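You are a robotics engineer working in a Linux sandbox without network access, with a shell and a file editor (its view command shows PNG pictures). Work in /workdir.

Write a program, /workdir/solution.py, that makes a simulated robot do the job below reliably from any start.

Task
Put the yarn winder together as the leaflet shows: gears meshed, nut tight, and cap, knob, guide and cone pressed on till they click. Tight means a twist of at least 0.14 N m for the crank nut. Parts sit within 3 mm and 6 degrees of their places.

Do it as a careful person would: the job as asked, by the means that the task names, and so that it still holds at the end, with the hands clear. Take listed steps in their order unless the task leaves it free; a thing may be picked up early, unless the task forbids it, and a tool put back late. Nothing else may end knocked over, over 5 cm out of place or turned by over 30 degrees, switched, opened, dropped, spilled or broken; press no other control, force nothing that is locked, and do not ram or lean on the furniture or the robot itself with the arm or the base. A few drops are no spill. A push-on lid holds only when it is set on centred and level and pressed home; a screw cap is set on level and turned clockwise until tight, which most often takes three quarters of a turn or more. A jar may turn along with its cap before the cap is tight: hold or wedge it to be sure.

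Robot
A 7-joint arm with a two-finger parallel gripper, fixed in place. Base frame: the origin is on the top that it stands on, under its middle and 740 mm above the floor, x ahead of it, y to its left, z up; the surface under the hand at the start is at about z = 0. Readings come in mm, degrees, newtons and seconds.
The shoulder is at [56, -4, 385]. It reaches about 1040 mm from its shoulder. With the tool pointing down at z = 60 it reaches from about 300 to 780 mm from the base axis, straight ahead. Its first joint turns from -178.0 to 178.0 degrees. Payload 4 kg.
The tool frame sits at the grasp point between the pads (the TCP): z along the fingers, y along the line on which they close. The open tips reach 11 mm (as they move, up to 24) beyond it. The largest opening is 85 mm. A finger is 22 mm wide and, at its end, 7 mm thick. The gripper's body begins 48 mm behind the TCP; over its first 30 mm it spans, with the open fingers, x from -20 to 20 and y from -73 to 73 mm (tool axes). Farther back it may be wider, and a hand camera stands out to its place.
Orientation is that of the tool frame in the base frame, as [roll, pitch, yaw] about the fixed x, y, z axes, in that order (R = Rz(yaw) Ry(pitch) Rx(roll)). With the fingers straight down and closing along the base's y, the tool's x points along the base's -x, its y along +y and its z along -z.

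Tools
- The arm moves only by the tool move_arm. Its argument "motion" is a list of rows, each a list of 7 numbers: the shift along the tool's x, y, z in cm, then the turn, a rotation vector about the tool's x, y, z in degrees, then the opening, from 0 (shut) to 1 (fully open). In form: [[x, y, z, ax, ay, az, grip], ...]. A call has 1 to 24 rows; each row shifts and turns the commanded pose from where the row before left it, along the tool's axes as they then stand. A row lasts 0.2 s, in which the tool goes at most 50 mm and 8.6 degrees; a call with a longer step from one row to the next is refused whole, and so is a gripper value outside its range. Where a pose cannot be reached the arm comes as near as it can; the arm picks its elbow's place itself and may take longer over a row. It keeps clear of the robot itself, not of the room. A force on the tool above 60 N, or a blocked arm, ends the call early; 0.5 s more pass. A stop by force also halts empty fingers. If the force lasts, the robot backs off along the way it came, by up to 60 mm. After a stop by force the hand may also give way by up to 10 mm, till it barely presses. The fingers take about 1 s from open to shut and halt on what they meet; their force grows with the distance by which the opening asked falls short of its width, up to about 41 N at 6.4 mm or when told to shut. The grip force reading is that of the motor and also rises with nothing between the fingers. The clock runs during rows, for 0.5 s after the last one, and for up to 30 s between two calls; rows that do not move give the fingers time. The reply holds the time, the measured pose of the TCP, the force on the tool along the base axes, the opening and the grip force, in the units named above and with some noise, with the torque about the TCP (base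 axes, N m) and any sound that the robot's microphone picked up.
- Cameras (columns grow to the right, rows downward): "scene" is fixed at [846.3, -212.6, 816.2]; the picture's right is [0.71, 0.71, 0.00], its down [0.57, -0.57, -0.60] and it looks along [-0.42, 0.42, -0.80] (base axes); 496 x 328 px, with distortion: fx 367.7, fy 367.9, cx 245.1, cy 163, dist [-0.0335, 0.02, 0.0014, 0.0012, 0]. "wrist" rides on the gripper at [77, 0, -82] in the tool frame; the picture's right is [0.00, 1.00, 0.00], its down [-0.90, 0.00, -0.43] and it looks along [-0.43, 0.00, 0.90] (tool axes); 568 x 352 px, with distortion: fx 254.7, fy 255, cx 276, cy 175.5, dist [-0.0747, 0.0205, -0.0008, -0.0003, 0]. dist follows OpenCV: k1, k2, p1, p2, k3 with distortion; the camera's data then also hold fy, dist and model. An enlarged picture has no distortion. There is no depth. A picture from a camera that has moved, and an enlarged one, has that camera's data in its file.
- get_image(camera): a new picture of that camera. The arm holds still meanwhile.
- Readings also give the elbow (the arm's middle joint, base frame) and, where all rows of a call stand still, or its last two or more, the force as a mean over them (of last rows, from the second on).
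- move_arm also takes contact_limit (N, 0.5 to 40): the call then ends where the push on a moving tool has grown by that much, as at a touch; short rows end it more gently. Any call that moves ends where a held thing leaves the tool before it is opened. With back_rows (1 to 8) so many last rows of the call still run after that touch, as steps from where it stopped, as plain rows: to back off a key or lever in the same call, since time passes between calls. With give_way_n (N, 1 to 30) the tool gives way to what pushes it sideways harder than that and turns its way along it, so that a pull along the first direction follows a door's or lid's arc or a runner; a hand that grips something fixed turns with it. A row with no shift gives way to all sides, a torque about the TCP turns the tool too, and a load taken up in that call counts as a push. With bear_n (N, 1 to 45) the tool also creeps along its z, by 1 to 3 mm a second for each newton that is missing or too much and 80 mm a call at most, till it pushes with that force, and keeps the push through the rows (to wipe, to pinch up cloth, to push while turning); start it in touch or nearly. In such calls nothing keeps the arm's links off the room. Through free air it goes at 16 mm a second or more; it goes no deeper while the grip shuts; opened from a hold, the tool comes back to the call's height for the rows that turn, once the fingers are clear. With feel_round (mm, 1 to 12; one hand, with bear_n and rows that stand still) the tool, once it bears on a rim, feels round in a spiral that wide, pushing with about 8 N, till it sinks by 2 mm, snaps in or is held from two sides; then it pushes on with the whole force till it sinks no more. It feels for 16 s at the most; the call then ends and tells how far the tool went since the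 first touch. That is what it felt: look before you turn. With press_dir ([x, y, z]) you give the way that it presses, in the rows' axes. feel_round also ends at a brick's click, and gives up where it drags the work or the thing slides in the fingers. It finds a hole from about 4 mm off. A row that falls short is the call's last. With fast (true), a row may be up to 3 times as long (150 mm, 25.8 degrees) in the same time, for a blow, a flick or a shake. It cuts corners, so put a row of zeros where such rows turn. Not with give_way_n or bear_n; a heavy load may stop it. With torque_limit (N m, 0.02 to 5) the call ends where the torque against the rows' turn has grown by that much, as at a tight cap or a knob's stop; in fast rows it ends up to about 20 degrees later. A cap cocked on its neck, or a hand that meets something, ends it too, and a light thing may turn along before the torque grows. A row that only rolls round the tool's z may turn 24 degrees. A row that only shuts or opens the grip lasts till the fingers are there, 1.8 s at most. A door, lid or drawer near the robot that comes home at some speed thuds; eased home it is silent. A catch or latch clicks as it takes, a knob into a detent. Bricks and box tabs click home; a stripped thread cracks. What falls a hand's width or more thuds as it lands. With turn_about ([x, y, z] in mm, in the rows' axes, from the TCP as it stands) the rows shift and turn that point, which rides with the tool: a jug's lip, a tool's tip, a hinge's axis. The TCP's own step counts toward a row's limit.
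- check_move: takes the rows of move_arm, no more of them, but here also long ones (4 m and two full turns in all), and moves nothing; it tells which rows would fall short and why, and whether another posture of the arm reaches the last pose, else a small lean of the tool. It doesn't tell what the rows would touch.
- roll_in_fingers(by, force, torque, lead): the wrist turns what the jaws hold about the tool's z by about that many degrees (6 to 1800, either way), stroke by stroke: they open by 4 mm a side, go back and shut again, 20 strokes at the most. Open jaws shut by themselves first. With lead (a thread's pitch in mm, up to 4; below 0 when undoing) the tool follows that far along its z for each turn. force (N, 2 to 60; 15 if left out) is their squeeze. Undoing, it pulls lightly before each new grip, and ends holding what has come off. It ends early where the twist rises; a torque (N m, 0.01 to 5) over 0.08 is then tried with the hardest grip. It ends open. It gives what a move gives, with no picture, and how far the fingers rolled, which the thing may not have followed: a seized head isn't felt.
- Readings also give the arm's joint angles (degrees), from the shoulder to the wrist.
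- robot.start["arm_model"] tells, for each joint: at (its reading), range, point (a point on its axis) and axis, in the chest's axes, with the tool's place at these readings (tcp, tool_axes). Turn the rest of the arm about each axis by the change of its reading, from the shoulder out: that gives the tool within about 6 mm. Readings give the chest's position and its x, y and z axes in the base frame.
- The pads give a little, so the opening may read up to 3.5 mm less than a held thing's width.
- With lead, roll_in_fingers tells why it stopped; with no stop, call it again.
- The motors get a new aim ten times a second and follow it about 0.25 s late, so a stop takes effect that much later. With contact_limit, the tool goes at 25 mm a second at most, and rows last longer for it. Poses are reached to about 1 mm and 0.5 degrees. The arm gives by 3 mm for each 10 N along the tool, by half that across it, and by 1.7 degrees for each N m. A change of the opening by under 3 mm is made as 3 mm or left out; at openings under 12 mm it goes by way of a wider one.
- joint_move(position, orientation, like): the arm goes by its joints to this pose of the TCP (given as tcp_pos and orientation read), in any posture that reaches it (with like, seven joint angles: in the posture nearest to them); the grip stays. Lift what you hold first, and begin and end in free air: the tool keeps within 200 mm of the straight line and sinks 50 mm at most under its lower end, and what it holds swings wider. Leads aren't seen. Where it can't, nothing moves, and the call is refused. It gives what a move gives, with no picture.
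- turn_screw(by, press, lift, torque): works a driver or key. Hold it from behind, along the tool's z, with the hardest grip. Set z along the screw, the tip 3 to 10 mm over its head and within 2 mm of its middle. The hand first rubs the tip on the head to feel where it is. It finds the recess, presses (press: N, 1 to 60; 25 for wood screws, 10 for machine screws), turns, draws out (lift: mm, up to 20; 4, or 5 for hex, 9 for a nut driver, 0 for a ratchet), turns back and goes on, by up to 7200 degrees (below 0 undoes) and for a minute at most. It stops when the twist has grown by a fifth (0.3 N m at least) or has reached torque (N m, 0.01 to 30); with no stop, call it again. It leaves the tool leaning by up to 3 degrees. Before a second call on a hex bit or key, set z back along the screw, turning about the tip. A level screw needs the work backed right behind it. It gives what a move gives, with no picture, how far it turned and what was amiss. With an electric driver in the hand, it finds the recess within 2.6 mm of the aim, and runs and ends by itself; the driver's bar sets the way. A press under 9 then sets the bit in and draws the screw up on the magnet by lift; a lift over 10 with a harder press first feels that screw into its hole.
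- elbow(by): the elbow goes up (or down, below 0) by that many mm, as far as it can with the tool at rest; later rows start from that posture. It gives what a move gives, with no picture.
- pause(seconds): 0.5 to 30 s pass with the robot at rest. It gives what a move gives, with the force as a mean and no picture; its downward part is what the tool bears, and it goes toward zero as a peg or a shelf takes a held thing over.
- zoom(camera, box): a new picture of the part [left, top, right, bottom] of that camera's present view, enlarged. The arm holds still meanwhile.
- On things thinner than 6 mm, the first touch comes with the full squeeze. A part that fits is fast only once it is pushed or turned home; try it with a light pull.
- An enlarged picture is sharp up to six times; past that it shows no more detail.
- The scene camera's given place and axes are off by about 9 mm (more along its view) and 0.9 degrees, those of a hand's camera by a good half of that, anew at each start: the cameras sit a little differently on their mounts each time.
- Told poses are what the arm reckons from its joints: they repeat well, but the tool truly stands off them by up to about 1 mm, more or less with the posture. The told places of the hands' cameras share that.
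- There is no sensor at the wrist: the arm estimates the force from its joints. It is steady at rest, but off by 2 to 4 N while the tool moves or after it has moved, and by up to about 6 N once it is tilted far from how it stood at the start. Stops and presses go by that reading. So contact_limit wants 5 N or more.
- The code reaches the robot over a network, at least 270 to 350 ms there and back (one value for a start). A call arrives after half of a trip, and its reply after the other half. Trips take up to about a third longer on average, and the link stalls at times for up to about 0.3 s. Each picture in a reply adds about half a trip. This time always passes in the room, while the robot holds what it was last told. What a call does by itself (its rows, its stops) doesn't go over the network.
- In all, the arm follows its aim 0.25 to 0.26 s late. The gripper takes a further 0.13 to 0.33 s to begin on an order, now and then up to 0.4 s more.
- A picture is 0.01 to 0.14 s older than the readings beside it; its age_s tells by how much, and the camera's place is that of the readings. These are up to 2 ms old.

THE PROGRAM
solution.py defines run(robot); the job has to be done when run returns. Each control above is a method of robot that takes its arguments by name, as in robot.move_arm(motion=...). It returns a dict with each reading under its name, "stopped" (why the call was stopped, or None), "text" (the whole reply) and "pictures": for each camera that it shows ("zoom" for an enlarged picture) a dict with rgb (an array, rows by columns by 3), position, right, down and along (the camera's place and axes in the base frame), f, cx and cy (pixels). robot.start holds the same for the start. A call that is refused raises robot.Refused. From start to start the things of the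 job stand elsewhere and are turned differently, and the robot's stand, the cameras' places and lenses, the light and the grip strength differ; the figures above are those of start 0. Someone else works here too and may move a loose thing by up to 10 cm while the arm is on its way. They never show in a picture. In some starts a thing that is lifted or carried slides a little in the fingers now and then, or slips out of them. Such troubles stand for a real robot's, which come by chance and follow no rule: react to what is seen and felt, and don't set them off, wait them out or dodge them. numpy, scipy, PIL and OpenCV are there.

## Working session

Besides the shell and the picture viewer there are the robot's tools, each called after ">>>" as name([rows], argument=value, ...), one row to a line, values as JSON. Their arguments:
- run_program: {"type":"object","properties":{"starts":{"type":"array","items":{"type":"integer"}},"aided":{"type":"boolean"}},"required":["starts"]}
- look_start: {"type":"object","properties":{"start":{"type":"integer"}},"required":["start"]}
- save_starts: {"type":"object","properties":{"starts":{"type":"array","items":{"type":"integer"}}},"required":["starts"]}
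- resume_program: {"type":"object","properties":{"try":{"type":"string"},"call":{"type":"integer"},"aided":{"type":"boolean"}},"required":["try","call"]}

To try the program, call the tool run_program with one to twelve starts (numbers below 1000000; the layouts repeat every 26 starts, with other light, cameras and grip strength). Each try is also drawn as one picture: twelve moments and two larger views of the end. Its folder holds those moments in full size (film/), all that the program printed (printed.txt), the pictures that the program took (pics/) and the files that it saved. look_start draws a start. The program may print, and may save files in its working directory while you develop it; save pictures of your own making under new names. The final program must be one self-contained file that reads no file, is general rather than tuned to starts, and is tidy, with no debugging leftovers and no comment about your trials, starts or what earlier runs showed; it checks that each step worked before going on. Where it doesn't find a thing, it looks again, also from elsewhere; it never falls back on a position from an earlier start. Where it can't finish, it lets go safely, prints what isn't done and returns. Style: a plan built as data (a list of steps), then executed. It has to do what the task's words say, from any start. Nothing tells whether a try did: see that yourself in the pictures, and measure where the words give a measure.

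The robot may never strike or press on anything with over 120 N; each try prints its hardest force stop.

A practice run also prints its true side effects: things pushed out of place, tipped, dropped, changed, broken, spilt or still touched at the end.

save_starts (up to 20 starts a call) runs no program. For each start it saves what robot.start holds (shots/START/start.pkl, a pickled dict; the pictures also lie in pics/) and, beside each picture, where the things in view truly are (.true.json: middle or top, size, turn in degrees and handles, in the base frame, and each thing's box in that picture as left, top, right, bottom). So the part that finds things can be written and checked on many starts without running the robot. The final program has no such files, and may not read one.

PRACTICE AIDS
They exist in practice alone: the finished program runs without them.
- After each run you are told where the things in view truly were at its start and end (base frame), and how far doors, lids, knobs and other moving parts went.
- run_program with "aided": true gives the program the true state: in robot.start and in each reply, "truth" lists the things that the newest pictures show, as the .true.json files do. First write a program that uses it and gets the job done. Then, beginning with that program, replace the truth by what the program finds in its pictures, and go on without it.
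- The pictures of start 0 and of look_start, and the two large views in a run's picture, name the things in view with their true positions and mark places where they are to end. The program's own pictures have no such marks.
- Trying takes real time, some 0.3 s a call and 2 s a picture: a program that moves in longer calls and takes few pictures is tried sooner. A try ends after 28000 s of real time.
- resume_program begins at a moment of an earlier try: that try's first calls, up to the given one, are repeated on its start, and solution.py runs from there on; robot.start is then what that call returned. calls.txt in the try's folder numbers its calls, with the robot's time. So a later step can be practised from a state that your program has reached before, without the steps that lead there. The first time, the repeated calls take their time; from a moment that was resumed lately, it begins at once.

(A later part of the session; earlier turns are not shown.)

>>> run_program(starts=[1147,1164,1165,1130,1131,1132,1133,1134,1135,1136,1137,1140])

```text
start 1147: the program ran to its end; ended at 823 s after 328 calls; force stops 0; side effects: none; picture: runs/068_start1147/film.png
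truly, at the start (base frame, mm): small gear middle [300.0, 251.0, 27.0], turned -61.0 degrees; idler gear middle [440.0, 403.0, 12.0], turned -48.0 degrees; crank gear middle [191.0, 329.0, 13.0], turned 50.0 degrees; crank nut middle [516.0, 411.0, 8.0], turned -163.0 degrees; axle cap middle [607.0, 399.0, 8.0], turned -10.0 degrees; crank knob middle [832.0, 262.0, 9.0], turned 136.0 degrees; yarn guide middle [808.0, 353.0, 69.0], turned -6.0 degrees; winding cone middle [618.0, 223.0, 30.0], turned -43.0 degrees; flower painting middle [-35.0, 405.0, 60.0], turned 0.0 degrees; ledge peg middle [19.0, 285.0, 25.0], turned 0.0 degrees; leaflet middle [470.0, 574.0, 133.0], turned 0.0 degrees; slotted block middle [-35.0, 405.0, 10.0], turned 0.0 degrees; peg stand middle [-5.0, 285.0, 13.0], turned 0.0 degrees; ledge peg middle [-29.0, 285.0, 25.0], turned 0.0 degrees
truly, at the end (base frame, mm): idler gear middle [475.0, 295.0, 30.0], turned -35.0 degrees; crank gear middle [543.0, 295.0, 31.0], turned -36.0 degrees; crank nut middle [543.0, 295.0, 50.0], turned -178.0 degrees; axle cap middle [476.0, 295.0, 51.0], turned -29.0 degrees; crank knob middle [566.0, 279.0, 48.0], turned -166.0 degrees; yarn guide middle [355.0, 295.0, 82.0], turned 1.0 degrees; winding cone middle [433.0, 298.0, 114.0], turned -137.0 degrees; leaflet middle [470.0, 574.0, 133.0], turned 0.0 degrees; peg block middle [759.0, 358.0, 17.0], turned -6.0 degrees
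press on the cap: the axle cap slipped out of the fingers

start 1164: the program ran to its end; ended at 892 s after 356 calls; force stops 0; side effects: none; picture: runs/068_start1164/film.png
truly, at the start (base frame, mm): small gear middle [333.0, 225.0, 27.0], turned -32.0 degrees; idler gear middle [395.0, 358.0, 12.0], turned -113.0 degrees; crank gear middle [189.0, 195.0, 13.0], turned 43.0 degrees; crank nut middle [868.0, 66.0, 8.0], turned -40.0 degrees; axle cap middle [727.0, 26.0, 8.0], turned -171.0 degrees; crank knob middle [436.0, 121.0, 9.0], turned -167.0 degrees; yarn guide middle [847.0, 261.0, 69.0], turned -1.0 degrees; winding cone middle [582.0, 343.0, 38.0], turned 165.0 degrees; leaflet middle [520.0, 523.0, 133.0], turned 0.0 degrees; peg block middle [798.0, 262.0, 17.0], turned -1.0 degrees
truly, at the end (base frame, mm): small gear middle [480.0, 245.0, 45.0], turned -24.0 degrees; idler gear middle [526.0, 244.0, 30.0], turned -176.0 degrees; crank gear middle [593.0, 245.0, 31.0], turned -40.0 degrees; crank nut middle [593.0, 245.0, 50.0], turned -78.0 degrees; axle cap middle [525.0, 245.0, 51.0], turned -171.0 degrees; crank knob middle [615.0, 227.0, 48.0], turned -60.0 degrees; yarn guide middle [405.0, 245.0, 82.0], turned 0.0 degrees; winding cone middle [481.0, 249.0, 114.0], turned -93.0 degrees; leaflet middle [520.0, 523.0, 133.0], turned 0.0 degrees; peg block middle [798.0, 262.0, 17.0], turned -1.0 degrees

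start 1165: the program ran to its end; ended at 925 s after 358 calls; force stops 0; side effects: none; picture: runs/068_start1165/film.png
truly, at the start (base frame, mm): small gear middle [584.0, 177.0, 27.0], turned 17.0 degrees; idler gear middle [607.0, 321.0, 12.0], turned 60.0 degrees; crank gear middle [415.0, 248.0, 13.0], turned 20.0 degrees; crank nut middle [468.0, -103.0, 8.0], turned 118.0 degrees; axle cap middle [500.0, -66.0, 8.0], turned -51.0 degrees; crank knob middle [320.0, 110.0, 9.0], turned -92.0 degrees; yarn guide middle [210.0, -232.0, 69.0], turned -101.0 degrees; winding cone middle [497.0, 119.0, 37.0], turned 40.0 degrees; brass nut middle [690.0, 406.0, 8.0], turned 45.0 degrees; ledge peg middle [754.0, 351.0, 25.0], turned -135.0 degrees
truly, at the end (base frame, mm): small gear middle [470.0, 53.0, 45.0], turned -14.0 degrees; idler gear middle [438.0, 21.0, 30.0], turned 6.0 degrees; crank gear middle [390.0, -27.0, 31.0], turned 180.0 degrees; crank nut middle [390.0, -27.0, 50.0], turned 133.0 degrees; axle cap middle [438.0, 21.0, 51.0], turned -38.0 degrees; crank knob middle [362.0, -27.0, 48.0], turned -165.0 degrees; yarn guide middle [524.0, 106.0, 82.0], turned -136.0 degrees; winding cone middle [466.0, 52.0, 114.0], turned 18.0 degrees; leaflet middle [629.0, -139.0, 133.0], turned -135.0 degrees; peg block middle [219.0, -184.0, 17.0], turned -100.0 degrees
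mesh the crank gear: the fingers did not close on the crank gear

start 1130: the program ran to its end; ended at 864 s after 331 calls; force stops 0; side effects: none; picture: runs/068_start1130/film.png
truly, at the start (base frame, mm): small gear middle [200.0, 221.0, 27.0], turned 152.0 degrees; idler gear middle [295.0, 400.0, 12.0], turned -98.0 degrees; crank gear middle [505.0, 123.0, 13.0], turned 86.0 degrees; crank nut middle [581.0, 341.0, 8.0], turned -68.0 degrees; axle cap middle [757.0, 117.0, 8.0], turned 133.0 degrees; crank knob middle [823.0, 165.0, 9.0], turned -131.0 degrees; yarn guide middle [851.0, 306.0, 69.0], turned -2.0 degrees; winding cone middle [689.0, 107.0, 39.0], turned -178.0 degrees; leaflet middle [568.0, 491.0, 133.0], turned -3.0 degrees; ledge peg middle [119.0, 235.0, 25.0], turned 0.0 degrees
truly, at the end (base frame, mm): small gear middle [530.0, 245.0, 45.0], turned -9.0 degrees; idler gear middle [575.0, 244.0, 30.0], turned -119.0 degrees; crank gear middle [643.0, 245.0, 31.0], turned -34.0 degrees; crank nut middle [643.0, 245.0, 50.0], turned -82.0 degrees; axle cap middle [575.0, 245.0, 51.0], turned 149.0 degrees; crank knob middle [666.0, 229.0, 48.0], turned -143.0 degrees; yarn guide middle [455.0, 245.0, 82.0], turned -2.0 degrees; winding cone middle [528.0, 250.0, 115.0], turned -61.0 degrees; leaflet middle [568.0, 491.0, 133.0], turned -3.0 degrees; peg block middle [801.0, 308.0, 17.0], turned -2.0 degrees
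put on the small gear: the small gear is not where it was seen

start 1131: the program ran to its end; ended at 771 s after 313 calls; force stops 0; side effects: none; picture: runs/068_start1131/film.png
truly, at the start (base frame, mm): small gear middle [349.0, -122.0, 27.0], turned 26.0 degrees; idler gear middle [300.0, -29.0, 12.0], turned -2.0 degrees; crank gear middle [415.0, 56.0, 13.0], turned 169.0 degrees; crank nut middle [650.0, -392.0, 8.0], turned 176.0 degrees; axle cap middle [619.0, -311.0, 8.0], turned 65.0 degrees; crank knob middle [691.0, -160.0, 9.0], turned -114.0 degrees; yarn guide middle [810.0, -348.0, 69.0], turned -47.0 degrees; winding cone middle [473.0, -124.0, 37.0], turned -165.0 degrees
truly, at the end (base frame, mm): small gear middle [513.0, -95.0, 45.0], turned 48.0 degrees; idler gear middle [544.0, -128.0, 30.0], turned 48.0 degrees; crank gear middle [593.0, -175.0, 31.0], turned -79.0 degrees; crank nut middle [593.0, -176.0, 50.0], turned -138.0 degrees; axle cap middle [545.0, -128.0, 51.0], turned 78.0 degrees; crank knob middle [598.0, -203.0, 48.0], turned -96.0 degrees; yarn guide middle [460.0, -42.0, 82.0], turned -44.0 degrees; winding cone middle [516.0, -99.0, 114.0], turned 135.0 degrees; leaflet middle [738.0, 73.0, 133.0], turned -45.0 degrees; peg block middle [776.0, -313.0, 17.0], turned -47.0 degrees

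start 1132: the program ran to its end; ended at 864 s after 331 calls; force stops 0; side effects: none; picture: runs/068_start1132/film.png
truly, at the start (base frame, mm): small gear middle [182.0, 364.0, 27.0], turned 27.0 degrees; idler gear middle [457.0, 174.0, 12.0], turned -73.0 degrees; crank gear middle [185.0, 223.0, 13.0], turned -151.0 degrees; crank nut middle [716.0, 142.0, 8.0], turned 123.0 degrees; axle cap middle [284.0, 171.0, 8.0], turned 102.0 degrees; crank knob middle [546.0, 197.0, 9.0], turned 25.0 degrees; yarn guide middle [788.0, 319.0, 69.0], turned 6.0 degrees; winding cone middle [548.0, 318.0, 28.0], turned -179.0 degrees; leaflet middle [345.0, 552.0, 133.0], turned 1.0 degrees
truly, at the end (base frame, mm): small gear middle [380.0, 295.0, 45.0], turned 28.0 degrees; idler gear middle [426.0, 295.0, 30.0], turned -43.0 degrees; crank gear middle [493.0, 295.0, 31.0], turned -42.0 degrees; crank nut middle [493.0, 295.0, 50.0], turned -177.0 degrees; axle cap middle [426.0, 295.0, 51.0], turned 73.0 degrees; crank knob middle [514.0, 276.0, 48.0], turned -66.0 degrees; yarn guide middle [305.0, 295.0, 82.0], turned 1.0 degrees; winding cone middle [377.0, 292.0, 114.0], turned 31.0 degrees; leaflet middle [345.0, 552.0, 133.0], turned 1.0 degrees; peg block middle [740.0, 314.0, 17.0], turned 6.0 degrees
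press in the guide: the yarn guide is not where it was seen

start 1133: the program ran to its end; ended at 788 s after 296 calls; force stops 0; side effects: none; picture: runs/068_start1133/film.png
truly, at the start (base frame, mm): small gear middle [202.0, 451.0, 27.0], turned 102.0 degrees; idler gear middle [261.0, 337.0, 12.0], turned -66.0 degrees; crank gear middle [361.0, 121.0, 13.0], turned -29.0 degrees; crank nut middle [564.0, 180.0, 8.0], turned -130.0 degrees; axle cap middle [659.0, 391.0, 8.0], turned 147.0 degrees; crank knob middle [667.0, 229.0, 9.0], turned -60.0 degrees; yarn guide middle [859.0, 374.0, 69.0], turned 24.0 degrees; winding cone middle [688.0, 347.0, 33.0], turned 164.0 degrees; leaflet middle [571.0, 543.0, 133.0], turned -1.0 degrees; ledge peg middle [69.0, 285.0, 25.0], turned 0.0 degrees
truly, at the end (base frame, mm): small gear middle [480.0, 295.0, 45.0], turned 84.0 degrees; idler gear middle [525.0, 295.0, 30.0], turned -125.0 degrees; crank gear middle [593.0, 295.0, 31.0], turned -43.0 degrees; crank nut middle [593.0, 295.0, 50.0], turned -115.0 degrees; axle cap middle [526.0, 295.0, 51.0], turned 147.0 degrees; crank knob middle [614.0, 276.0, 48.0], turned -77.0 degrees; yarn guide middle [405.0, 295.0, 82.0], turned -1.0 degrees; winding cone middle [483.0, 298.0, 114.0], turned -136.0 degrees; leaflet middle [571.0, 543.0, 133.0], turned -1.0 degrees; peg block middle [813.0, 353.0, 17.0], turned 24.0 degrees

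start 1134: the program ran to its end; ended at 825 s after 310 calls; force stops 0; side effects: none; picture: runs/068_start1134/film.png
truly, at the start (base frame, mm): small gear middle [196.0, 367.0, 27.0], turned -177.0 degrees; idler gear middle [280.0, 415.0, 12.0], turned -166.0 degrees; crank gear middle [227.0, 176.0, 13.0], turned -24.0 degrees; crank nut middle [380.0, 188.0, 8.0], turned 136.0 degrees; axle cap middle [554.0, 205.0, 8.0], turned 95.0 degrees; crank knob middle [509.0, 180.0, 9.0], turned 42.0 degrees; yarn guide middle [754.0, 352.0, 69.0], turned 0.0 degrees; winding cone middle [791.0, 95.0, 36.0], turned 90.0 degrees; leaflet middle [470.0, 574.0, 133.0], turned 0.0 degrees; peg block middle [705.0, 351.0, 17.0], turned 0.0 degrees
truly, at the end (base frame, mm): small gear middle [430.0, 295.0, 45.0], turned 170.0 degrees; idler gear middle [475.0, 295.0, 30.0], turned 176.0 degrees; crank gear middle [543.0, 295.0, 31.0], turned -35.0 degrees; crank nut middle [543.0, 295.0, 50.0], turned 122.0 degrees; axle cap middle [476.0, 295.0, 51.0], turned 111.0 degrees; crank knob middle [566.0, 279.0, 48.0], turned -66.0 degrees; yarn guide middle [355.0, 295.0, 82.0], turned 1.0 degrees; winding cone middle [434.0, 296.0, 114.0], turned -165.0 degrees; peg block middle [705.0, 351.0, 17.0], turned 0.0 degrees; leaflet middle [470.0, 574.0, 133.0], turned 0.0 degrees

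start 1135: the program ran to its end; ended at 822 s after 327 calls; force stops 0; side effects: none; picture: runs/068_start1135/film.png
truly, at the start (base frame, mm): small gear middle [557.0, 43.0, 27.0], turned 92.0 degrees; idler gear middle [277.0, -85.0, 12.0], turned 78.0 degrees; crank gear middle [413.0, -164.0, 13.0], turned 33.0 degrees; crank nut middle [625.0, -82.0, 8.0], turned -32.0 degrees; axle cap middle [623.0, -305.0, 8.0], turned 102.0 degrees; crank knob middle [601.0, -147.0, 9.0], turned -51.0 degrees; yarn guide middle [766.0, -247.0, 69.0], turned -29.0 degrees; winding cone middle [467.0, -200.0, 39.0], turned 105.0 degrees; peg block middle [723.0, -223.0, 17.0], turned -29.0 degrees; leaflet middle [667.0, 144.0, 133.0], turned -45.0 degrees
truly, at the end (base frame, mm): small gear middle [442.0, -24.0, 45.0], turned 74.0 degrees; idler gear middle [474.0, -57.0, 30.0], turned 36.0 degrees; crank gear middle [522.0, -105.0, 31.0], turned -74.0 degrees; crank nut middle [522.0, -105.0, 50.0], turned -32.0 degrees; axle cap middle [474.0, -57.0, 51.0], turned 73.0 degrees; crank knob middle [530.0, -131.0, 48.0], turned 74.0 degrees; yarn guide middle [389.0, 29.0, 82.0], turned -46.0 degrees; winding cone middle [439.0, -28.0, 114.0], turned 45.0 degrees; leaflet middle [667.0, 144.0, 133.0], turned -45.0 degrees; peg block middle [723.0, -223.0, 17.0], turned -29.0 degrees
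put on the small gear: the small gear is not where it was seen

start 1136: the program ran to its end; ended at 894 s after 352 calls; force stops 0; side effects: none; picture: runs/068_start1136/film.png
truly, at the start (base frame, mm): small gear middle [228.0, 308.0, 27.0], turned 111.0 degrees; idler gear middle [464.0, 187.0, 12.0], turned 64.0 degrees; crank gear middle [353.0, 162.0, 13.0], turned 107.0 degrees; crank nut middle [681.0, 144.0, 8.0], turned -178.0 degrees; axle cap middle [589.0, 142.0, 8.0], turned -176.0 degrees; crank knob middle [514.0, 61.0, 9.0], turned -99.0 degrees; yarn guide middle [811.0, 359.0, 69.0], turned 10.0 degrees; winding cone middle [653.0, 270.0, 41.0], turned 54.0 degrees
truly, at the end (base frame, mm): small gear middle [480.0, 295.0, 45.0], turned 127.0 degrees; idler gear middle [526.0, 294.0, 30.0], turned 105.0 degrees; crank gear middle [593.0, 295.0, 31.0], turned -42.0 degrees; crank nut middle [593.0, 295.0, 50.0], turned -148.0 degrees; axle cap middle [526.0, 295.0, 51.0], turned -178.0 degrees; crank knob middle [614.0, 276.0, 48.0], turned -82.0 degrees; yarn guide middle [405.0, 295.0, 82.0], turned 0.0 degrees; winding cone middle [484.0, 295.0, 114.0], turned -173.0 degrees; leaflet middle [594.0, 537.0, 133.0], turned 0.0 degrees; peg block middle [762.0, 350.0, 17.0], turned 10.0 degrees
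put on the small gear: the small gear is not where it was seen
mesh the crank gear: the crank gear slipped out of the fingers

start 1137: the program ran to its end; ended at 928 s after 391 calls; force stops 0; side effects: none; picture: runs/068_start1137/film.png
truly, at the start (base frame, mm): small gear middle [353.0, 305.0, 27.0], turned -100.0 degrees; idler gear middle [154.0, 239.0, 12.0], turned -27.0 degrees; crank gear middle [435.0, 58.0, 13.0], turned -113.0 degrees; crank nut middle [590.0, 75.0, 8.0], turned -180.0 degrees; axle cap middle [575.0, 332.0, 8.0], turned -163.0 degrees; crank knob middle [484.0, 168.0, 9.0], turned 173.0 degrees; yarn guide middle [872.0, 310.0, 69.0], turned -2.0 degrees; winding cone middle [771.0, 189.0, 33.0], turned -138.0 degrees; leaflet middle [519.0, 516.0, 133.0], turned -2.0 degrees; flower painting middle [15.0, 355.0, 60.0], turned 0.0 degrees; slotted block middle [15.0, 355.0, 10.0], turned 0.0 degrees; peg stand middle [45.0, 235.0, 13.0], turned 0.0 degrees; brass nut middle [75.0, 150.0, 8.0], turned 180.0 degrees
truly, at the end (base frame, mm): small gear middle [480.0, 245.0, 45.0], turned -78.0 degrees; idler gear middle [526.0, 244.0, 30.0], turned -108.0 degrees; crank gear middle [593.0, 245.0, 31.0], turned -41.0 degrees; crank nut middle [593.0, 245.0, 50.0], turned -165.0 degrees; axle cap middle [525.0, 245.0, 51.0], turned -163.0 degrees; crank knob middle [614.0, 227.0, 48.0], turned 118.0 degrees; yarn guide middle [405.0, 245.0, 82.0], turned -3.0 degrees; winding cone middle [484.0, 245.0, 114.0], turned -169.0 degrees; leaflet middle [519.0, 516.0, 133.0], turned -2.0 degrees; peg block middle [823.0, 310.0, 17.0], turned -2.0 degrees
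mesh the idler gear: the idler gear slipped out of the fingers
press on the cone: the winding cone slipped out of the fingers

start 1140: the program ran to its end; ended at 844 s after 328 calls; force stops 0; side effects: none; picture: runs/068_start1140/film.png
truly, at the start (base frame, mm): small gear middle [449.0, 222.0, 27.0], turned -70.0 degrees; idler gear middle [164.0, 317.0, 12.0], turned 100.0 degrees; crank gear middle [294.0, 174.0, 13.0], turned -175.0 degrees; crank nut middle [375.0, 176.0, 8.0], turned 81.0 degrees; axle cap middle [667.0, 51.0, 8.0], turned -83.0 degrees; crank knob middle [424.0, 129.0, 9.0], turned -63.0 degrees; yarn guide middle [799.0, 363.0, 69.0], turned 5.0 degrees; winding cone middle [530.0, 345.0, 41.0], turned -133.0 degrees
truly, at the end (base frame, mm): small gear middle [430.0, 295.0, 45.0], turned -53.0 degrees; idler gear middle [475.0, 295.0, 30.0], turned 39.0 degrees; crank gear middle [543.0, 295.0, 31.0], turned -30.0 degrees; crank nut middle [543.0, 295.0, 50.0], turned 111.0 degrees; axle cap middle [475.0, 295.0, 51.0], turned -87.0 degrees; crank knob middle [567.0, 281.0, 48.0], turned -51.0 degrees; yarn guide middle [355.0, 295.0, 82.0], turned 0.0 degrees; winding cone middle [434.0, 296.0, 114.0], turned -164.0 degrees; leaflet middle [496.0, 551.0, 133.0], turned 0.0 degrees; peg block middle [749.0, 358.0, 17.0], turned 5.0 degrees
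mesh the idler gear: the idler gear is not where it was seen
```

View /workdir/runs/068_start1147/film.png

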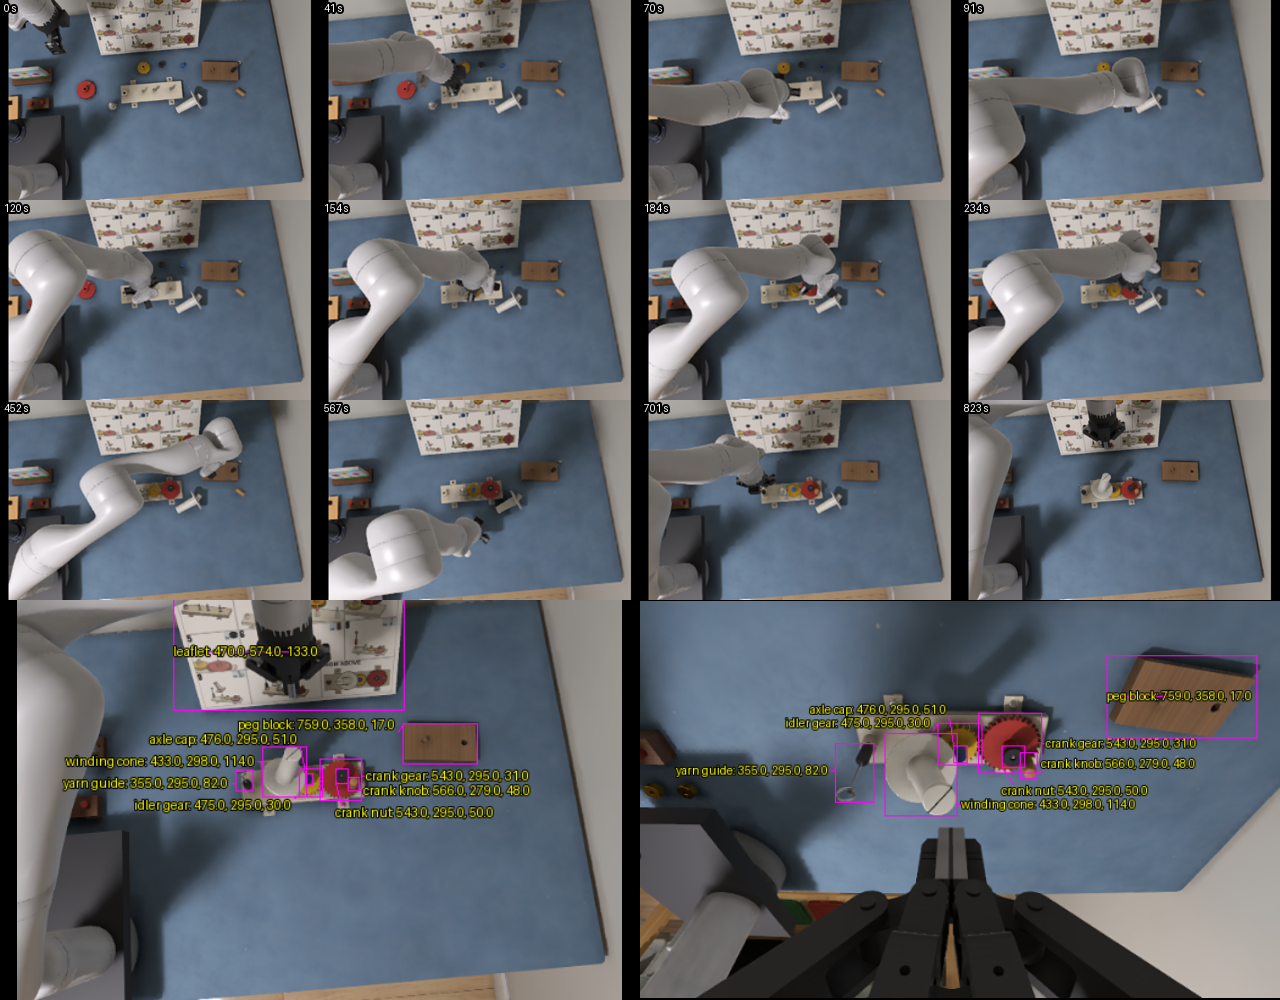

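View /workdir/runs/068_start1137/film.png

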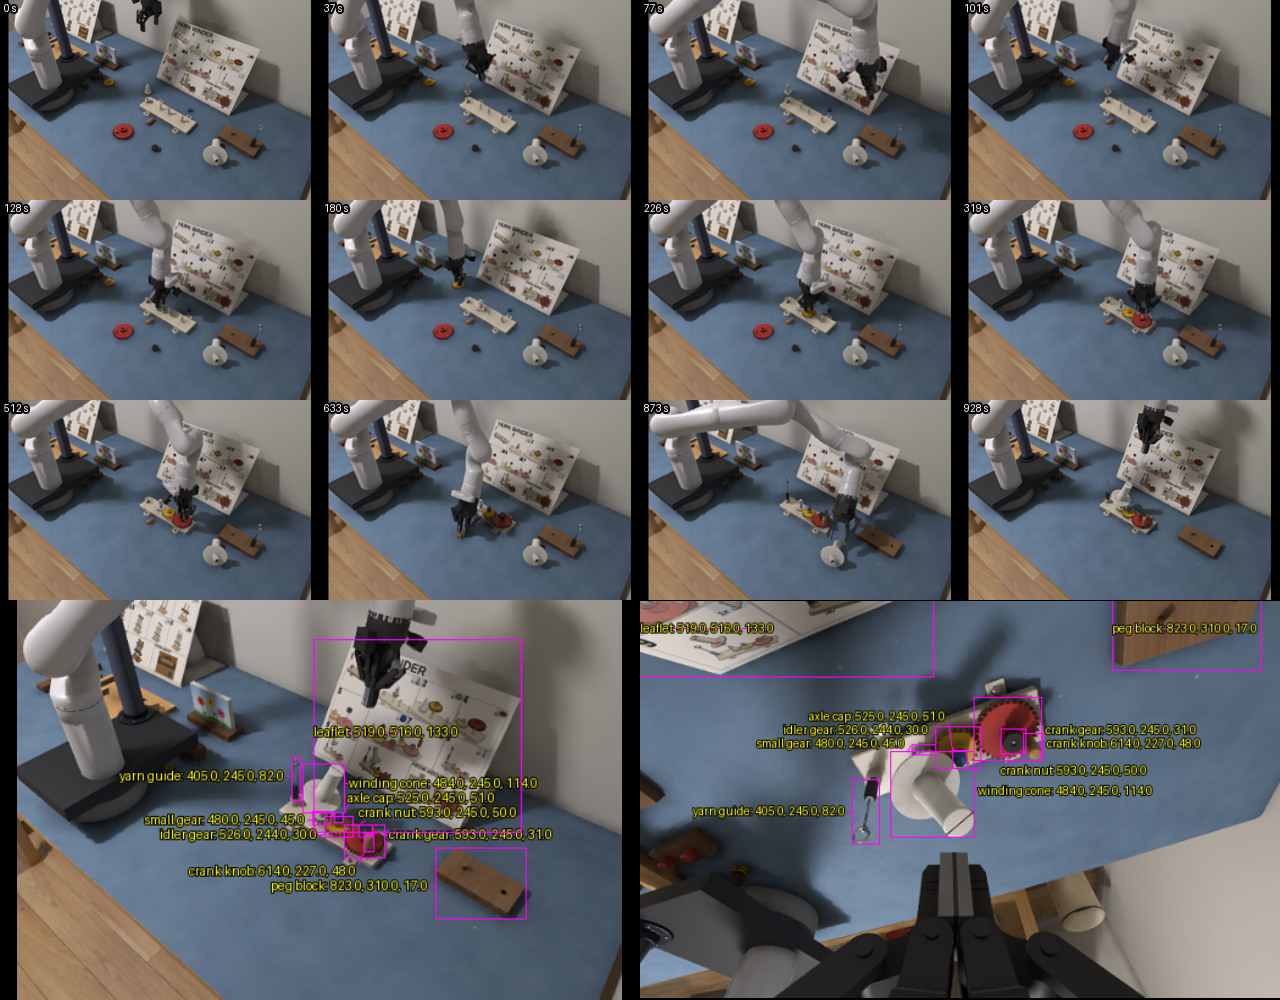

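>>> run_program(starts=[1141,1142,1143,1144,1145,1146,1148,1149,1150,1151,1152,1153])

```text
start 1141: the program ran to its end; ended at 757 s after 287 calls; force stops 0; side effects: none; picture: runs/069_start1141/film.png
truly, at the start (base frame, mm): small gear middle [629.0, -42.0, 27.0], turned 100.0 degrees; idler gear middle [278.0, -170.0, 12.0], turned -77.0 degrees; crank gear middle [314.0, 123.0, 13.0], turned 173.0 degrees; crank nut middle [707.0, -380.0, 8.0], turned 129.0 degrees; axle cap middle [798.0, -116.0, 8.0], turned -23.0 degrees; crank knob middle [696.0, -101.0, 9.0], turned -11.0 degrees; yarn guide middle [721.0, -265.0, 69.0], turned -45.0 degrees; winding cone middle [543.0, -257.0, 39.0], turned 4.0 degrees; flower painting middle [191.0, 382.0, 60.0], turned -45.0 degrees; ledge peg middle [144.0, 259.0, 25.0], turned -45.0 degrees; slotted block middle [191.0, 382.0, 10.0], turned -45.0 degrees; ledge peg middle [110.0, 293.0, 25.0], turned -45.0 degrees; peg stand middle [127.0, 276.0, 13.0], turned -45.0 degrees; leaflet middle [667.0, 144.0, 133.0], turned -45.0 degrees; canvas clamp middle [24.0, 330.0, 11.0], turned 45.0 degrees
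truly, at the end (base frame, mm): small gear middle [442.0, -25.0, 45.0], turned 125.0 degrees; idler gear middle [474.0, -57.0, 30.0], turned -79.0 degrees; crank gear middle [522.0, -105.0, 31.0], turned -81.0 degrees; crank nut middle [522.0, -105.0, 50.0], turned -170.0 degrees; axle cap middle [474.0, -57.0, 51.0], turned 22.0 degrees; crank knob middle [526.0, -132.0, 48.0], turned -133.0 degrees; yarn guide middle [389.0, 29.0, 82.0], turned -46.0 degrees; winding cone middle [441.0, -19.0, 115.0], turned -76.0 degrees; leaflet middle [667.0, 144.0, 133.0], turned -45.0 degrees; peg block middle [685.0, -231.0, 17.0], turned -45.0 degrees

start 1142: the program ran to its end; ended at 1104 s after 453 calls; force stops 0; side effects: none; picture: runs/069_start1142/film.png
truly, at the start (base frame, mm): small gear middle [451.0, -127.0, 27.0], turned 161.0 degrees; idler gear middle [252.0, -106.0, 12.0], turned -122.0 degrees; crank gear middle [146.0, -229.0, 13.0], turned 27.0 degrees; crank nut middle [375.0, -646.0, 8.0], turned -25.0 degrees; axle cap middle [219.0, -349.0, 8.0], turned 170.0 degrees; crank knob middle [317.0, -818.0, 9.0], turned 143.0 degrees; yarn guide middle [221.0, -634.0, 69.0], turned -121.0 degrees; winding cone middle [244.0, -452.0, 34.0], turned 69.0 degrees; leaflet middle [555.0, -503.0, 133.0], turned -85.0 degrees; ledge peg middle [285.0, 81.0, 25.0], turned -90.0 degrees; peg block middle [246.0, -591.0, 17.0], turned -121.0 degrees; brass nut middle [200.0, 75.0, 8.0], turned 90.0 degrees; peg stand middle [285.0, 105.0, 13.0], turned -90.0 degrees; flower painting middle [405.0, 135.0, 60.0], turned -90.0 degrees
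truly, at the end (base frame, mm): small gear middle [295.0, -330.0, 45.0], turned 161.0 degrees; idler gear middle [295.0, -375.0, 30.0], turned 115.0 degrees; crank gear middle [295.0, -443.0, 31.0], turned -133.0 degrees; crank nut middle [295.0, -443.0, 50.0], turned -70.0 degrees; axle cap middle [295.0, -375.0, 51.0], turned 173.0 degrees; crank knob middle [276.0, -463.0, 48.0], turned -150.0 degrees; yarn guide middle [296.0, -255.0, 82.0], turned -90.0 degrees; winding cone middle [295.0, -334.0, 114.0], turned 93.0 degrees; leaflet middle [555.0, -503.0, 133.0], turned -85.0 degrees; peg block middle [247.0, -591.0, 17.0], turned -121.0 degrees
mesh the idler gear: the idler gear slipped out of the fingers
mesh the idler gear: the idler gear slipped out of the fingers
mesh the idler gear: the idler gear does not mesh
press on the cone: the winding cone slipped out of the fingers
press on the cone: the winding cone slipped out of the fingers

start 1143: the program ran to its end; ended at 856 s after 344 calls; force stops 0; side effects: none; picture: runs/069_start1143/film.png
truly, at the start (base frame, mm): small gear middle [407.0, 403.0, 27.0], turned 77.0 degrees; idler gear middle [130.0, 341.0, 12.0], turned 146.0 degrees; crank gear middle [288.0, 177.0, 13.0], turned -78.0 degrees; crank nut middle [471.0, 152.0, 8.0], turned -177.0 degrees; axle cap middle [419.0, 204.0, 8.0], turned -174.0 degrees; crank knob middle [739.0, 499.0, 9.0], turned 158.0 degrees; yarn guide middle [766.0, 273.0, 69.0], turned -21.0 degrees; winding cone middle [693.0, 246.0, 44.0], turned 144.0 degrees; leaflet middle [401.0, 556.0, 133.0], turned -2.0 degrees; ledge peg middle [-31.0, 285.0, 25.0], turned 0.0 degrees; flower painting middle [-85.0, 405.0, 60.0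], turned 0.0 degrees; peg stand middle [-55.0, 285.0, 13.0], turned 0.0 degrees; ledge peg middle [-79.0, 285.0, 25.0], turned 0.0 degrees; slotted block middle [-85.0, 405.0, 10.0], turned 0.0 degrees
truly, at the end (base frame, mm): idler gear middle [426.0, 294.0, 30.0], turned 89.0 degrees; crank gear middle [493.0, 295.0, 31.0], turned -42.0 degrees; crank nut middle [493.0, 295.0, 50.0], turned -176.0 degrees; axle cap middle [426.0, 295.0, 51.0], turned -161.0 degrees; crank knob middle [514.0, 276.0, 48.0], turned 18.0 degrees; yarn guide middle [305.0, 295.0, 82.0], turned 0.0 degrees; winding cone middle [382.0, 299.0, 114.0], turned -111.0 degrees; leaflet middle [401.0, 556.0, 133.0], turned -2.0 degrees; peg block middle [720.0, 290.0, 17.0], turned -22.0 degrees
press in the guide: the fingers met something beside the yarn guide

start 1144: the program ran to its end; ended at 780 s after 306 calls; force stops 0; side effects: none; picture: runs/069_start1144/film.png
truly, at the start (base frame, mm): small gear middle [486.0, 365.0, 27.0], turned -62.0 degrees; idler gear middle [64.0, 281.0, 12.0], turned 165.0 degrees; crank gear middle [397.0, 100.0, 13.0], turned 139.0 degrees; crank nut middle [421.0, 364.0, 8.0], turned 151.0 degrees; axle cap middle [726.0, 174.0, 8.0], turned 143.0 degrees; crank knob middle [547.0, 130.0, 9.0], turned -142.0 degrees; yarn guide middle [722.0, 291.0, 69.0], turned 2.0 degrees; winding cone middle [532.0, 351.0, 39.0], turned 17.0 degrees; leaflet middle [406.0, 510.0, 133.0], turned 2.0 degrees
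truly, at the end (base frame, mm): small gear middle [380.0, 245.0, 45.0], turned -148.0 degrees; idler gear middle [425.0, 245.0, 30.0], turned 87.0 degrees; crank gear middle [493.0, 245.0, 31.0], turned -43.0 degrees; crank nut middle [493.0, 245.0, 50.0], turned 121.0 degrees; axle cap middle [425.0, 245.0, 51.0], turned 143.0 degrees; crank knob middle [514.0, 226.0, 48.0], turned -58.0 degrees; yarn guide middle [305.0, 245.0, 82.0], turned -1.0 degrees; winding cone middle [378.0, 248.0, 114.0], turned -56.0 degrees; leaflet middle [406.0, 510.0, 133.0], turned 2.0 degrees; peg block middle [673.0, 289.0, 17.0], turned 2.0 degrees
mesh the crank gear: the crank gear slipped out of the fingers

start 1145: the program ran to its end; ended at 854 s after 331 calls; force stops 0; side effects: none; picture: runs/069_start1145/film.png
truly, at the start (base frame, mm): small gear middle [408.0, 135.0, 27.0], turned -89.0 degrees; idler gear middle [320.0, 216.0, 12.0], turned -25.0 degrees; crank gear middle [504.0, 344.0, 13.0], turned 101.0 degrees; crank nut middle [911.0, 195.0, 8.0], turned -126.0 degrees; crank knob middle [776.0, -31.0, 9.0], turned 85.0 degrees; yarn guide middle [801.0, 264.0, 69.0], turned -6.0 degrees; winding cone middle [604.0, 126.0, 38.0], turned -49.0 degrees; leaflet middle [480.0, 507.0, 133.0], turned 0.0 degrees
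truly, at the end (base frame, mm): small gear middle [480.0, 245.0, 45.0], turned -76.0 degrees; idler gear middle [525.0, 244.0, 30.0], turned -77.0 degrees; crank gear middle [593.0, 245.0, 31.0], turned -41.0 degrees; crank nut middle [593.0, 245.0, 50.0], turned -140.0 degrees; axle cap middle [525.0, 245.0, 51.0], turned 54.0 degrees; crank knob middle [614.0, 227.0, 48.0], turned 155.0 degrees; yarn guide middle [405.0, 245.0, 82.0], turned 0.0 degrees; winding cone middle [477.0, 247.0, 114.0], turned -35.0 degrees; leaflet middle [480.0, 507.0, 133.0], turned 0.0 degrees; peg block middle [752.0, 269.0, 17.0], turned -6.0 degrees
press on the knob: the crank knob is not where it was seen

start 1146: the program ran to its end; ended at 926 s after 352 calls; force stops 0; side effects: none; picture: runs/069_start1146/film.png
truly, at the start (base frame, mm): small gear middle [363.0, 397.0, 27.0], turned -113.0 degrees; crank gear middle [417.0, 155.0, 13.0], turned -2.0 degrees; crank nut middle [579.0, 426.0, 8.0], turned -56.0 degrees; axle cap middle [530.0, 215.0, 8.0], turned 129.0 degrees; crank knob middle [648.0, 414.0, 9.0], turned 29.0 degrees; yarn guide middle [851.0, 259.0, 69.0], turned 27.0 degrees; winding cone middle [602.0, 369.0, 30.0], turned 106.0 degrees; leaflet middle [520.0, 573.0, 133.0], turned 0.0 degrees
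truly, at the end (base frame, mm): small gear middle [480.0, 295.0, 45.0], turned -105.0 degrees; idler gear middle [525.0, 294.0, 30.0], turned 7.0 degrees; crank gear middle [593.0, 295.0, 31.0], turned -31.0 degrees; crank nut middle [593.0, 295.0, 50.0], turned -86.0 degrees; axle cap middle [526.0, 295.0, 51.0], turned 142.0 degrees; crank knob middle [617.0, 280.0, 48.0], turned 114.0 degrees; yarn guide middle [405.0, 295.0, 82.0], turned 0.0 degrees; winding cone middle [485.0, 295.0, 114.0], turned 179.0 degrees; peg block middle [808.0, 236.0, 17.0], turned 27.0 degrees; leaflet middle [520.0, 573.0, 133.0], turned 0.0 degrees
mesh the crank gear: the fingers did not close on the crank gear

start 1148: the program ran to its end; ended at 981 s after 395 calls; force stops 0; side effects: none; picture: runs/069_start1148/film.png
truly, at the start (base frame, mm): small gear middle [328.0, 352.0, 27.0], turned -141.0 degrees; idler gear middle [508.0, 107.0, 12.0], turned 141.0 degrees; crank gear middle [328.0, 108.0, 13.0], turned -84.0 degrees; crank nut middle [524.0, 348.0, 8.0], turned 96.0 degrees; axle cap middle [579.0, 176.0, 8.0], turned 44.0 degrees; crank knob middle [566.0, 400.0, 9.0], turned -115.0 degrees; yarn guide middle [924.0, 370.0, 69.0], turned 4.0 degrees; winding cone middle [697.0, 110.0, 39.0], turned 92.0 degrees; leaflet middle [577.0, 555.0, 133.0], turned -1.0 degrees; brass nut middle [125.0, 200.0, 8.0], turned 180.0 degrees
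truly, at the end (base frame, mm): small gear middle [530.0, 295.0, 45.0], turned -130.0 degrees; idler gear middle [575.0, 295.0, 30.0], turned 172.0 degrees; crank gear middle [643.0, 295.0, 31.0], turned 77.0 degrees; crank nut middle [643.0, 295.0, 50.0], turned 49.0 degrees; axle cap middle [575.0, 295.0, 51.0], turned 60.0 degrees; crank knob middle [650.0, 322.0, 48.0], turned 144.0 degrees; yarn guide middle [455.0, 295.0, 82.0], turned -3.0 degrees; winding cone middle [531.0, 299.0, 114.0], turned -105.0 degrees; leaflet middle [577.0, 555.0, 133.0], turned -1.0 degrees
put on the nut: the fingers did not close on the crank nut
press on the knob: the crank knob does not click

start 1149: the program ran to its end; ended at 830 s after 332 calls; force stops 0; side effects: none; picture: runs/069_start1149/film.png
truly, at the start (base frame, mm): small gear middle [457.0, 320.0, 27.0], turned -136.0 degrees; idler gear middle [248.0, 339.0, 12.0], turned 75.0 degrees; crank gear middle [151.0, 233.0, 13.0], turned 107.0 degrees; crank nut middle [765.0, 231.0, 8.0], turned -62.0 degrees; axle cap middle [481.0, 96.0, 8.0], turned 77.0 degrees; crank knob middle [458.0, 144.0, 9.0], turned 72.0 degrees; yarn guide middle [759.0, 348.0, 69.0], turned 2.0 degrees; winding cone middle [532.0, 98.0, 39.0], turned 15.0 degrees
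truly, at the end (base frame, mm): small gear middle [430.0, 245.0, 45.0], turned -133.0 degrees; idler gear middle [475.0, 245.0, 30.0], turned 74.0 degrees; crank gear middle [543.0, 245.0, 31.0], turned -43.0 degrees; crank nut middle [543.0, 245.0, 50.0], turned -17.0 degrees; axle cap middle [475.0, 245.0, 51.0], turned 76.0 degrees; crank knob middle [564.0, 226.0, 48.0], turned -34.0 degrees; yarn guide middle [355.0, 245.0, 82.0], turned 0.0 degrees; winding cone middle [428.0, 249.0, 114.0], turned -59.0 degrees; leaflet middle [470.0, 524.0, 133.0], turned 0.0 degrees; peg block middle [709.0, 346.0, 17.0], turned 2.0 degrees

start 1150: the program ran to its end; ended at 959 s after 385 calls; force stops 0; side effects: none; picture: runs/069_start1150/film.png
truly, at the start (base frame, mm): small gear middle [428.0, 166.0, 27.0], turned -86.0 degrees; idler gear middle [246.0, 201.0, 12.0], turned 87.0 degrees; crank gear middle [394.0, 64.0, 13.0], turned 96.0 degrees; crank nut middle [650.0, 155.0, 8.0], turned -24.0 degrees; axle cap middle [716.0, 162.0, 8.0], turned -21.0 degrees; crank knob middle [507.0, 84.0, 9.0], turned -130.0 degrees; yarn guide middle [765.0, 263.0, 69.0], turned -17.0 degrees; winding cone middle [875.0, 145.0, 33.0], turned 175.0 degrees; leaflet middle [525.0, 476.0, 133.0], turned 6.0 degrees; flower painting middle [-35.0, 355.0, 60.0], turned 0.0 degrees
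truly, at the end (base frame, mm): small gear middle [430.0, 245.0, 45.0], turned -85.0 degrees; idler gear middle [475.0, 245.0, 30.0], turned 93.0 degrees; crank gear middle [543.0, 245.0, 31.0], turned -46.0 degrees; crank nut middle [543.0, 245.0, 50.0], turned -24.0 degrees; axle cap middle [475.0, 245.0, 51.0], turned 14.0 degrees; crank knob middle [563.0, 225.0, 48.0], turned -59.0 degrees; yarn guide middle [355.0, 245.0, 82.0], turned -2.0 degrees; winding cone middle [431.0, 249.0, 114.0], turned -106.0 degrees; leaflet middle [525.0, 476.0, 133.0], turned 6.0 degrees; peg block middle [717.0, 278.0, 17.0], turned -18.0 degrees
mesh the idler gear: the fingers did not close on the idler gear
press on the cap: the axle cap slipped out of the fingers
press on the cone: the winding cone slipped out of the fingers

start 1151: the program ran to its end; ended at 887 s after 344 calls; force stops 0; side effects: none; picture: runs/069_start1151/film.png
truly, at the start (base frame, mm): small gear middle [550.0, -21.0, 27.0], turned -9.0 degrees; idler gear middle [806.0, 168.0, 12.0], turned -15.0 degrees; crank gear middle [560.0, 200.0, 13.0], turned 122.0 degrees; crank nut middle [391.0, 143.0, 8.0], turned -28.0 degrees; axle cap middle [354.0, 73.0, 8.0], turned 117.0 degrees; crank knob middle [484.0, -105.0, 9.0], turned 96.0 degrees; yarn guide middle [223.0, -236.0, 69.0], turned -174.0 degrees; winding cone middle [342.0, -194.0, 43.0], turned 100.0 degrees; leaflet middle [628.0, -156.0, 133.0], turned -136.0 degrees; peg block middle [273.0, -230.0, 17.0], turned -174.0 degrees
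truly, at the end (base frame, mm): small gear middle [470.0, 53.0, 45.0], turned -8.0 degrees; idler gear middle [438.0, 21.0, 30.0], turned -76.0 degrees; crank gear middle [390.0, -27.0, 31.0], turned 179.0 degrees; crank nut middle [390.0, -27.0, 50.0], turned -74.0 degrees; axle cap middle [438.0, 21.0, 51.0], turned 116.0 degrees; crank knob middle [362.0, -27.0, 48.0], turned 36.0 degrees; yarn guide middle [524.0, 106.0, 82.0], turned -135.0 degrees; winding cone middle [467.0, 50.0, 114.0], turned 43.0 degrees; leaflet middle [628.0, -156.0, 133.0], turned -136.0 degrees; peg block middle [273.0, -230.0, 17.0], turned -174.0 degrees

start 1152: the program ran to its end; ended at 839 s after 329 calls; force stops 0; side effects: none; picture: runs/069_start1152/film.png
truly, at the start (base frame, mm): small gear middle [50.0, 366.0, 27.0], turned 60.0 degrees; idler gear middle [323.0, 391.0, 12.0], turned -165.0 degrees; crank gear middle [341.0, 180.0, 13.0], turned -115.0 degrees; crank nut middle [630.0, 190.0, 8.0], turned -4.0 degrees; axle cap middle [461.0, 200.0, 8.0], turned 122.0 degrees; crank knob middle [797.0, 136.0, 9.0], turned 87.0 degrees; yarn guide middle [710.0, 326.0, 69.0], turned -18.0 degrees; winding cone middle [509.0, 307.0, 40.0], turned -55.0 degrees; leaflet middle [347.0, 557.0, 133.0], turned 3.0 degrees; peg block middle [663.0, 341.0, 17.0], turned -18.0 degrees
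truly, at the end (base frame, mm): small gear middle [330.0, 295.0, 45.0], turned 45.0 degrees; idler gear middle [375.0, 295.0, 30.0], turned -153.0 degrees; crank gear middle [443.0, 295.0, 31.0], turned -45.0 degrees; crank nut middle [443.0, 295.0, 50.0], turned -4.0 degrees; axle cap middle [375.0, 295.0, 51.0], turned 153.0 degrees; crank knob middle [463.0, 275.0, 48.0], turned -10.0 degrees; yarn guide middle [255.0, 295.0, 82.0], turned 0.0 degrees; winding cone middle [331.0, 299.0, 114.0], turned -106.0 degrees; leaflet middle [347.0, 557.0, 133.0], turned 3.0 degrees; peg block middle [663.0, 341.0, 17.0], turned -18.0 degrees

start 1153: the program ran to its end; ended at 983 s after 389 calls; force stops 0; side effects: none; picture: runs/069_start1153/film.png
truly, at the start (base frame, mm): small gear middle [486.0, 392.0, 27.0], turned 96.0 degrees; idler gear middle [266.0, 420.0, 12.0], turned -121.0 degrees; crank gear middle [387.0, 46.0, 13.0], turned -154.0 degrees; crank nut middle [568.0, 431.0, 8.0], turned 87.0 degrees; axle cap middle [725.0, 269.0, 8.0], turned -106.0 degrees; crank knob middle [689.0, 390.0, 9.0], turned -38.0 degrees; yarn guide middle [887.0, 357.0, 69.0], turned -3.0 degrees; winding cone middle [662.0, 202.0, 38.0], turned -55.0 degrees; flower painting middle [65.0, 405.0, 60.0], turned 0.0 degrees; ledge peg middle [119.0, 285.0, 25.0], turned 0.0 degrees; ledge peg middle [71.0, 285.0, 25.0], turned 0.0 degrees; peg stand middle [95.0, 285.0, 13.0], turned 0.0 degrees; slotted block middle [65.0, 405.0, 10.0], turned 0.0 degrees; brass nut middle [125.0, 200.0, 8.0], turned 180.0 degrees; brass nut middle [65.0, 200.0, 8.0], turned 180.0 degrees; canvas clamp middle [-16.0, 250.0, 11.0], turned 90.0 degrees
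truly, at the end (base frame, mm): small gear middle [530.0, 295.0, 45.0], turned 110.0 degrees; idler gear middle [576.0, 294.0, 30.0], turned 165.0 degrees; crank gear middle [644.0, 295.0, 31.0], turned -38.0 degrees; crank nut middle [643.0, 295.0, 50.0], turned 72.0 degrees; axle cap middle [576.0, 295.0, 51.0], turned -76.0 degrees; crank knob middle [666.0, 278.0, 48.0], turned -99.0 degrees; yarn guide middle [455.0, 295.0, 82.0], turned 1.0 degrees; winding cone middle [528.0, 300.0, 115.0], turned -69.0 degrees; leaflet middle [570.0, 573.0, 133.0], turned 0.0 degrees; peg block middle [838.0, 360.0, 17.0], turned -3.0 degrees
put on the small gear: the winding cone slipped out of the fingers
put on the small gear: the hand met something on its way
mesh the crank gear: the fingers did not close on the crank gear
press on the cone: the winding cone does not click
```

```bash
cd /workdir && ls runs/069_start1153 && head -5 runs/069_start1153/calls.txt | cut -c1-260 && grep -n -i "stop\|click\|thud\|left the\|slip" runs/069_start1153/calls.txt | cut -c1-220 | head -50
```

```text
calls.txt
film
film.png
pics
printed.txt
solution.py
1 1.9 s move_arm
2 5.1 s joint_move
3 5.5 s zoom
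4 8.9 s joint_move
5 9.2 s zoom
```

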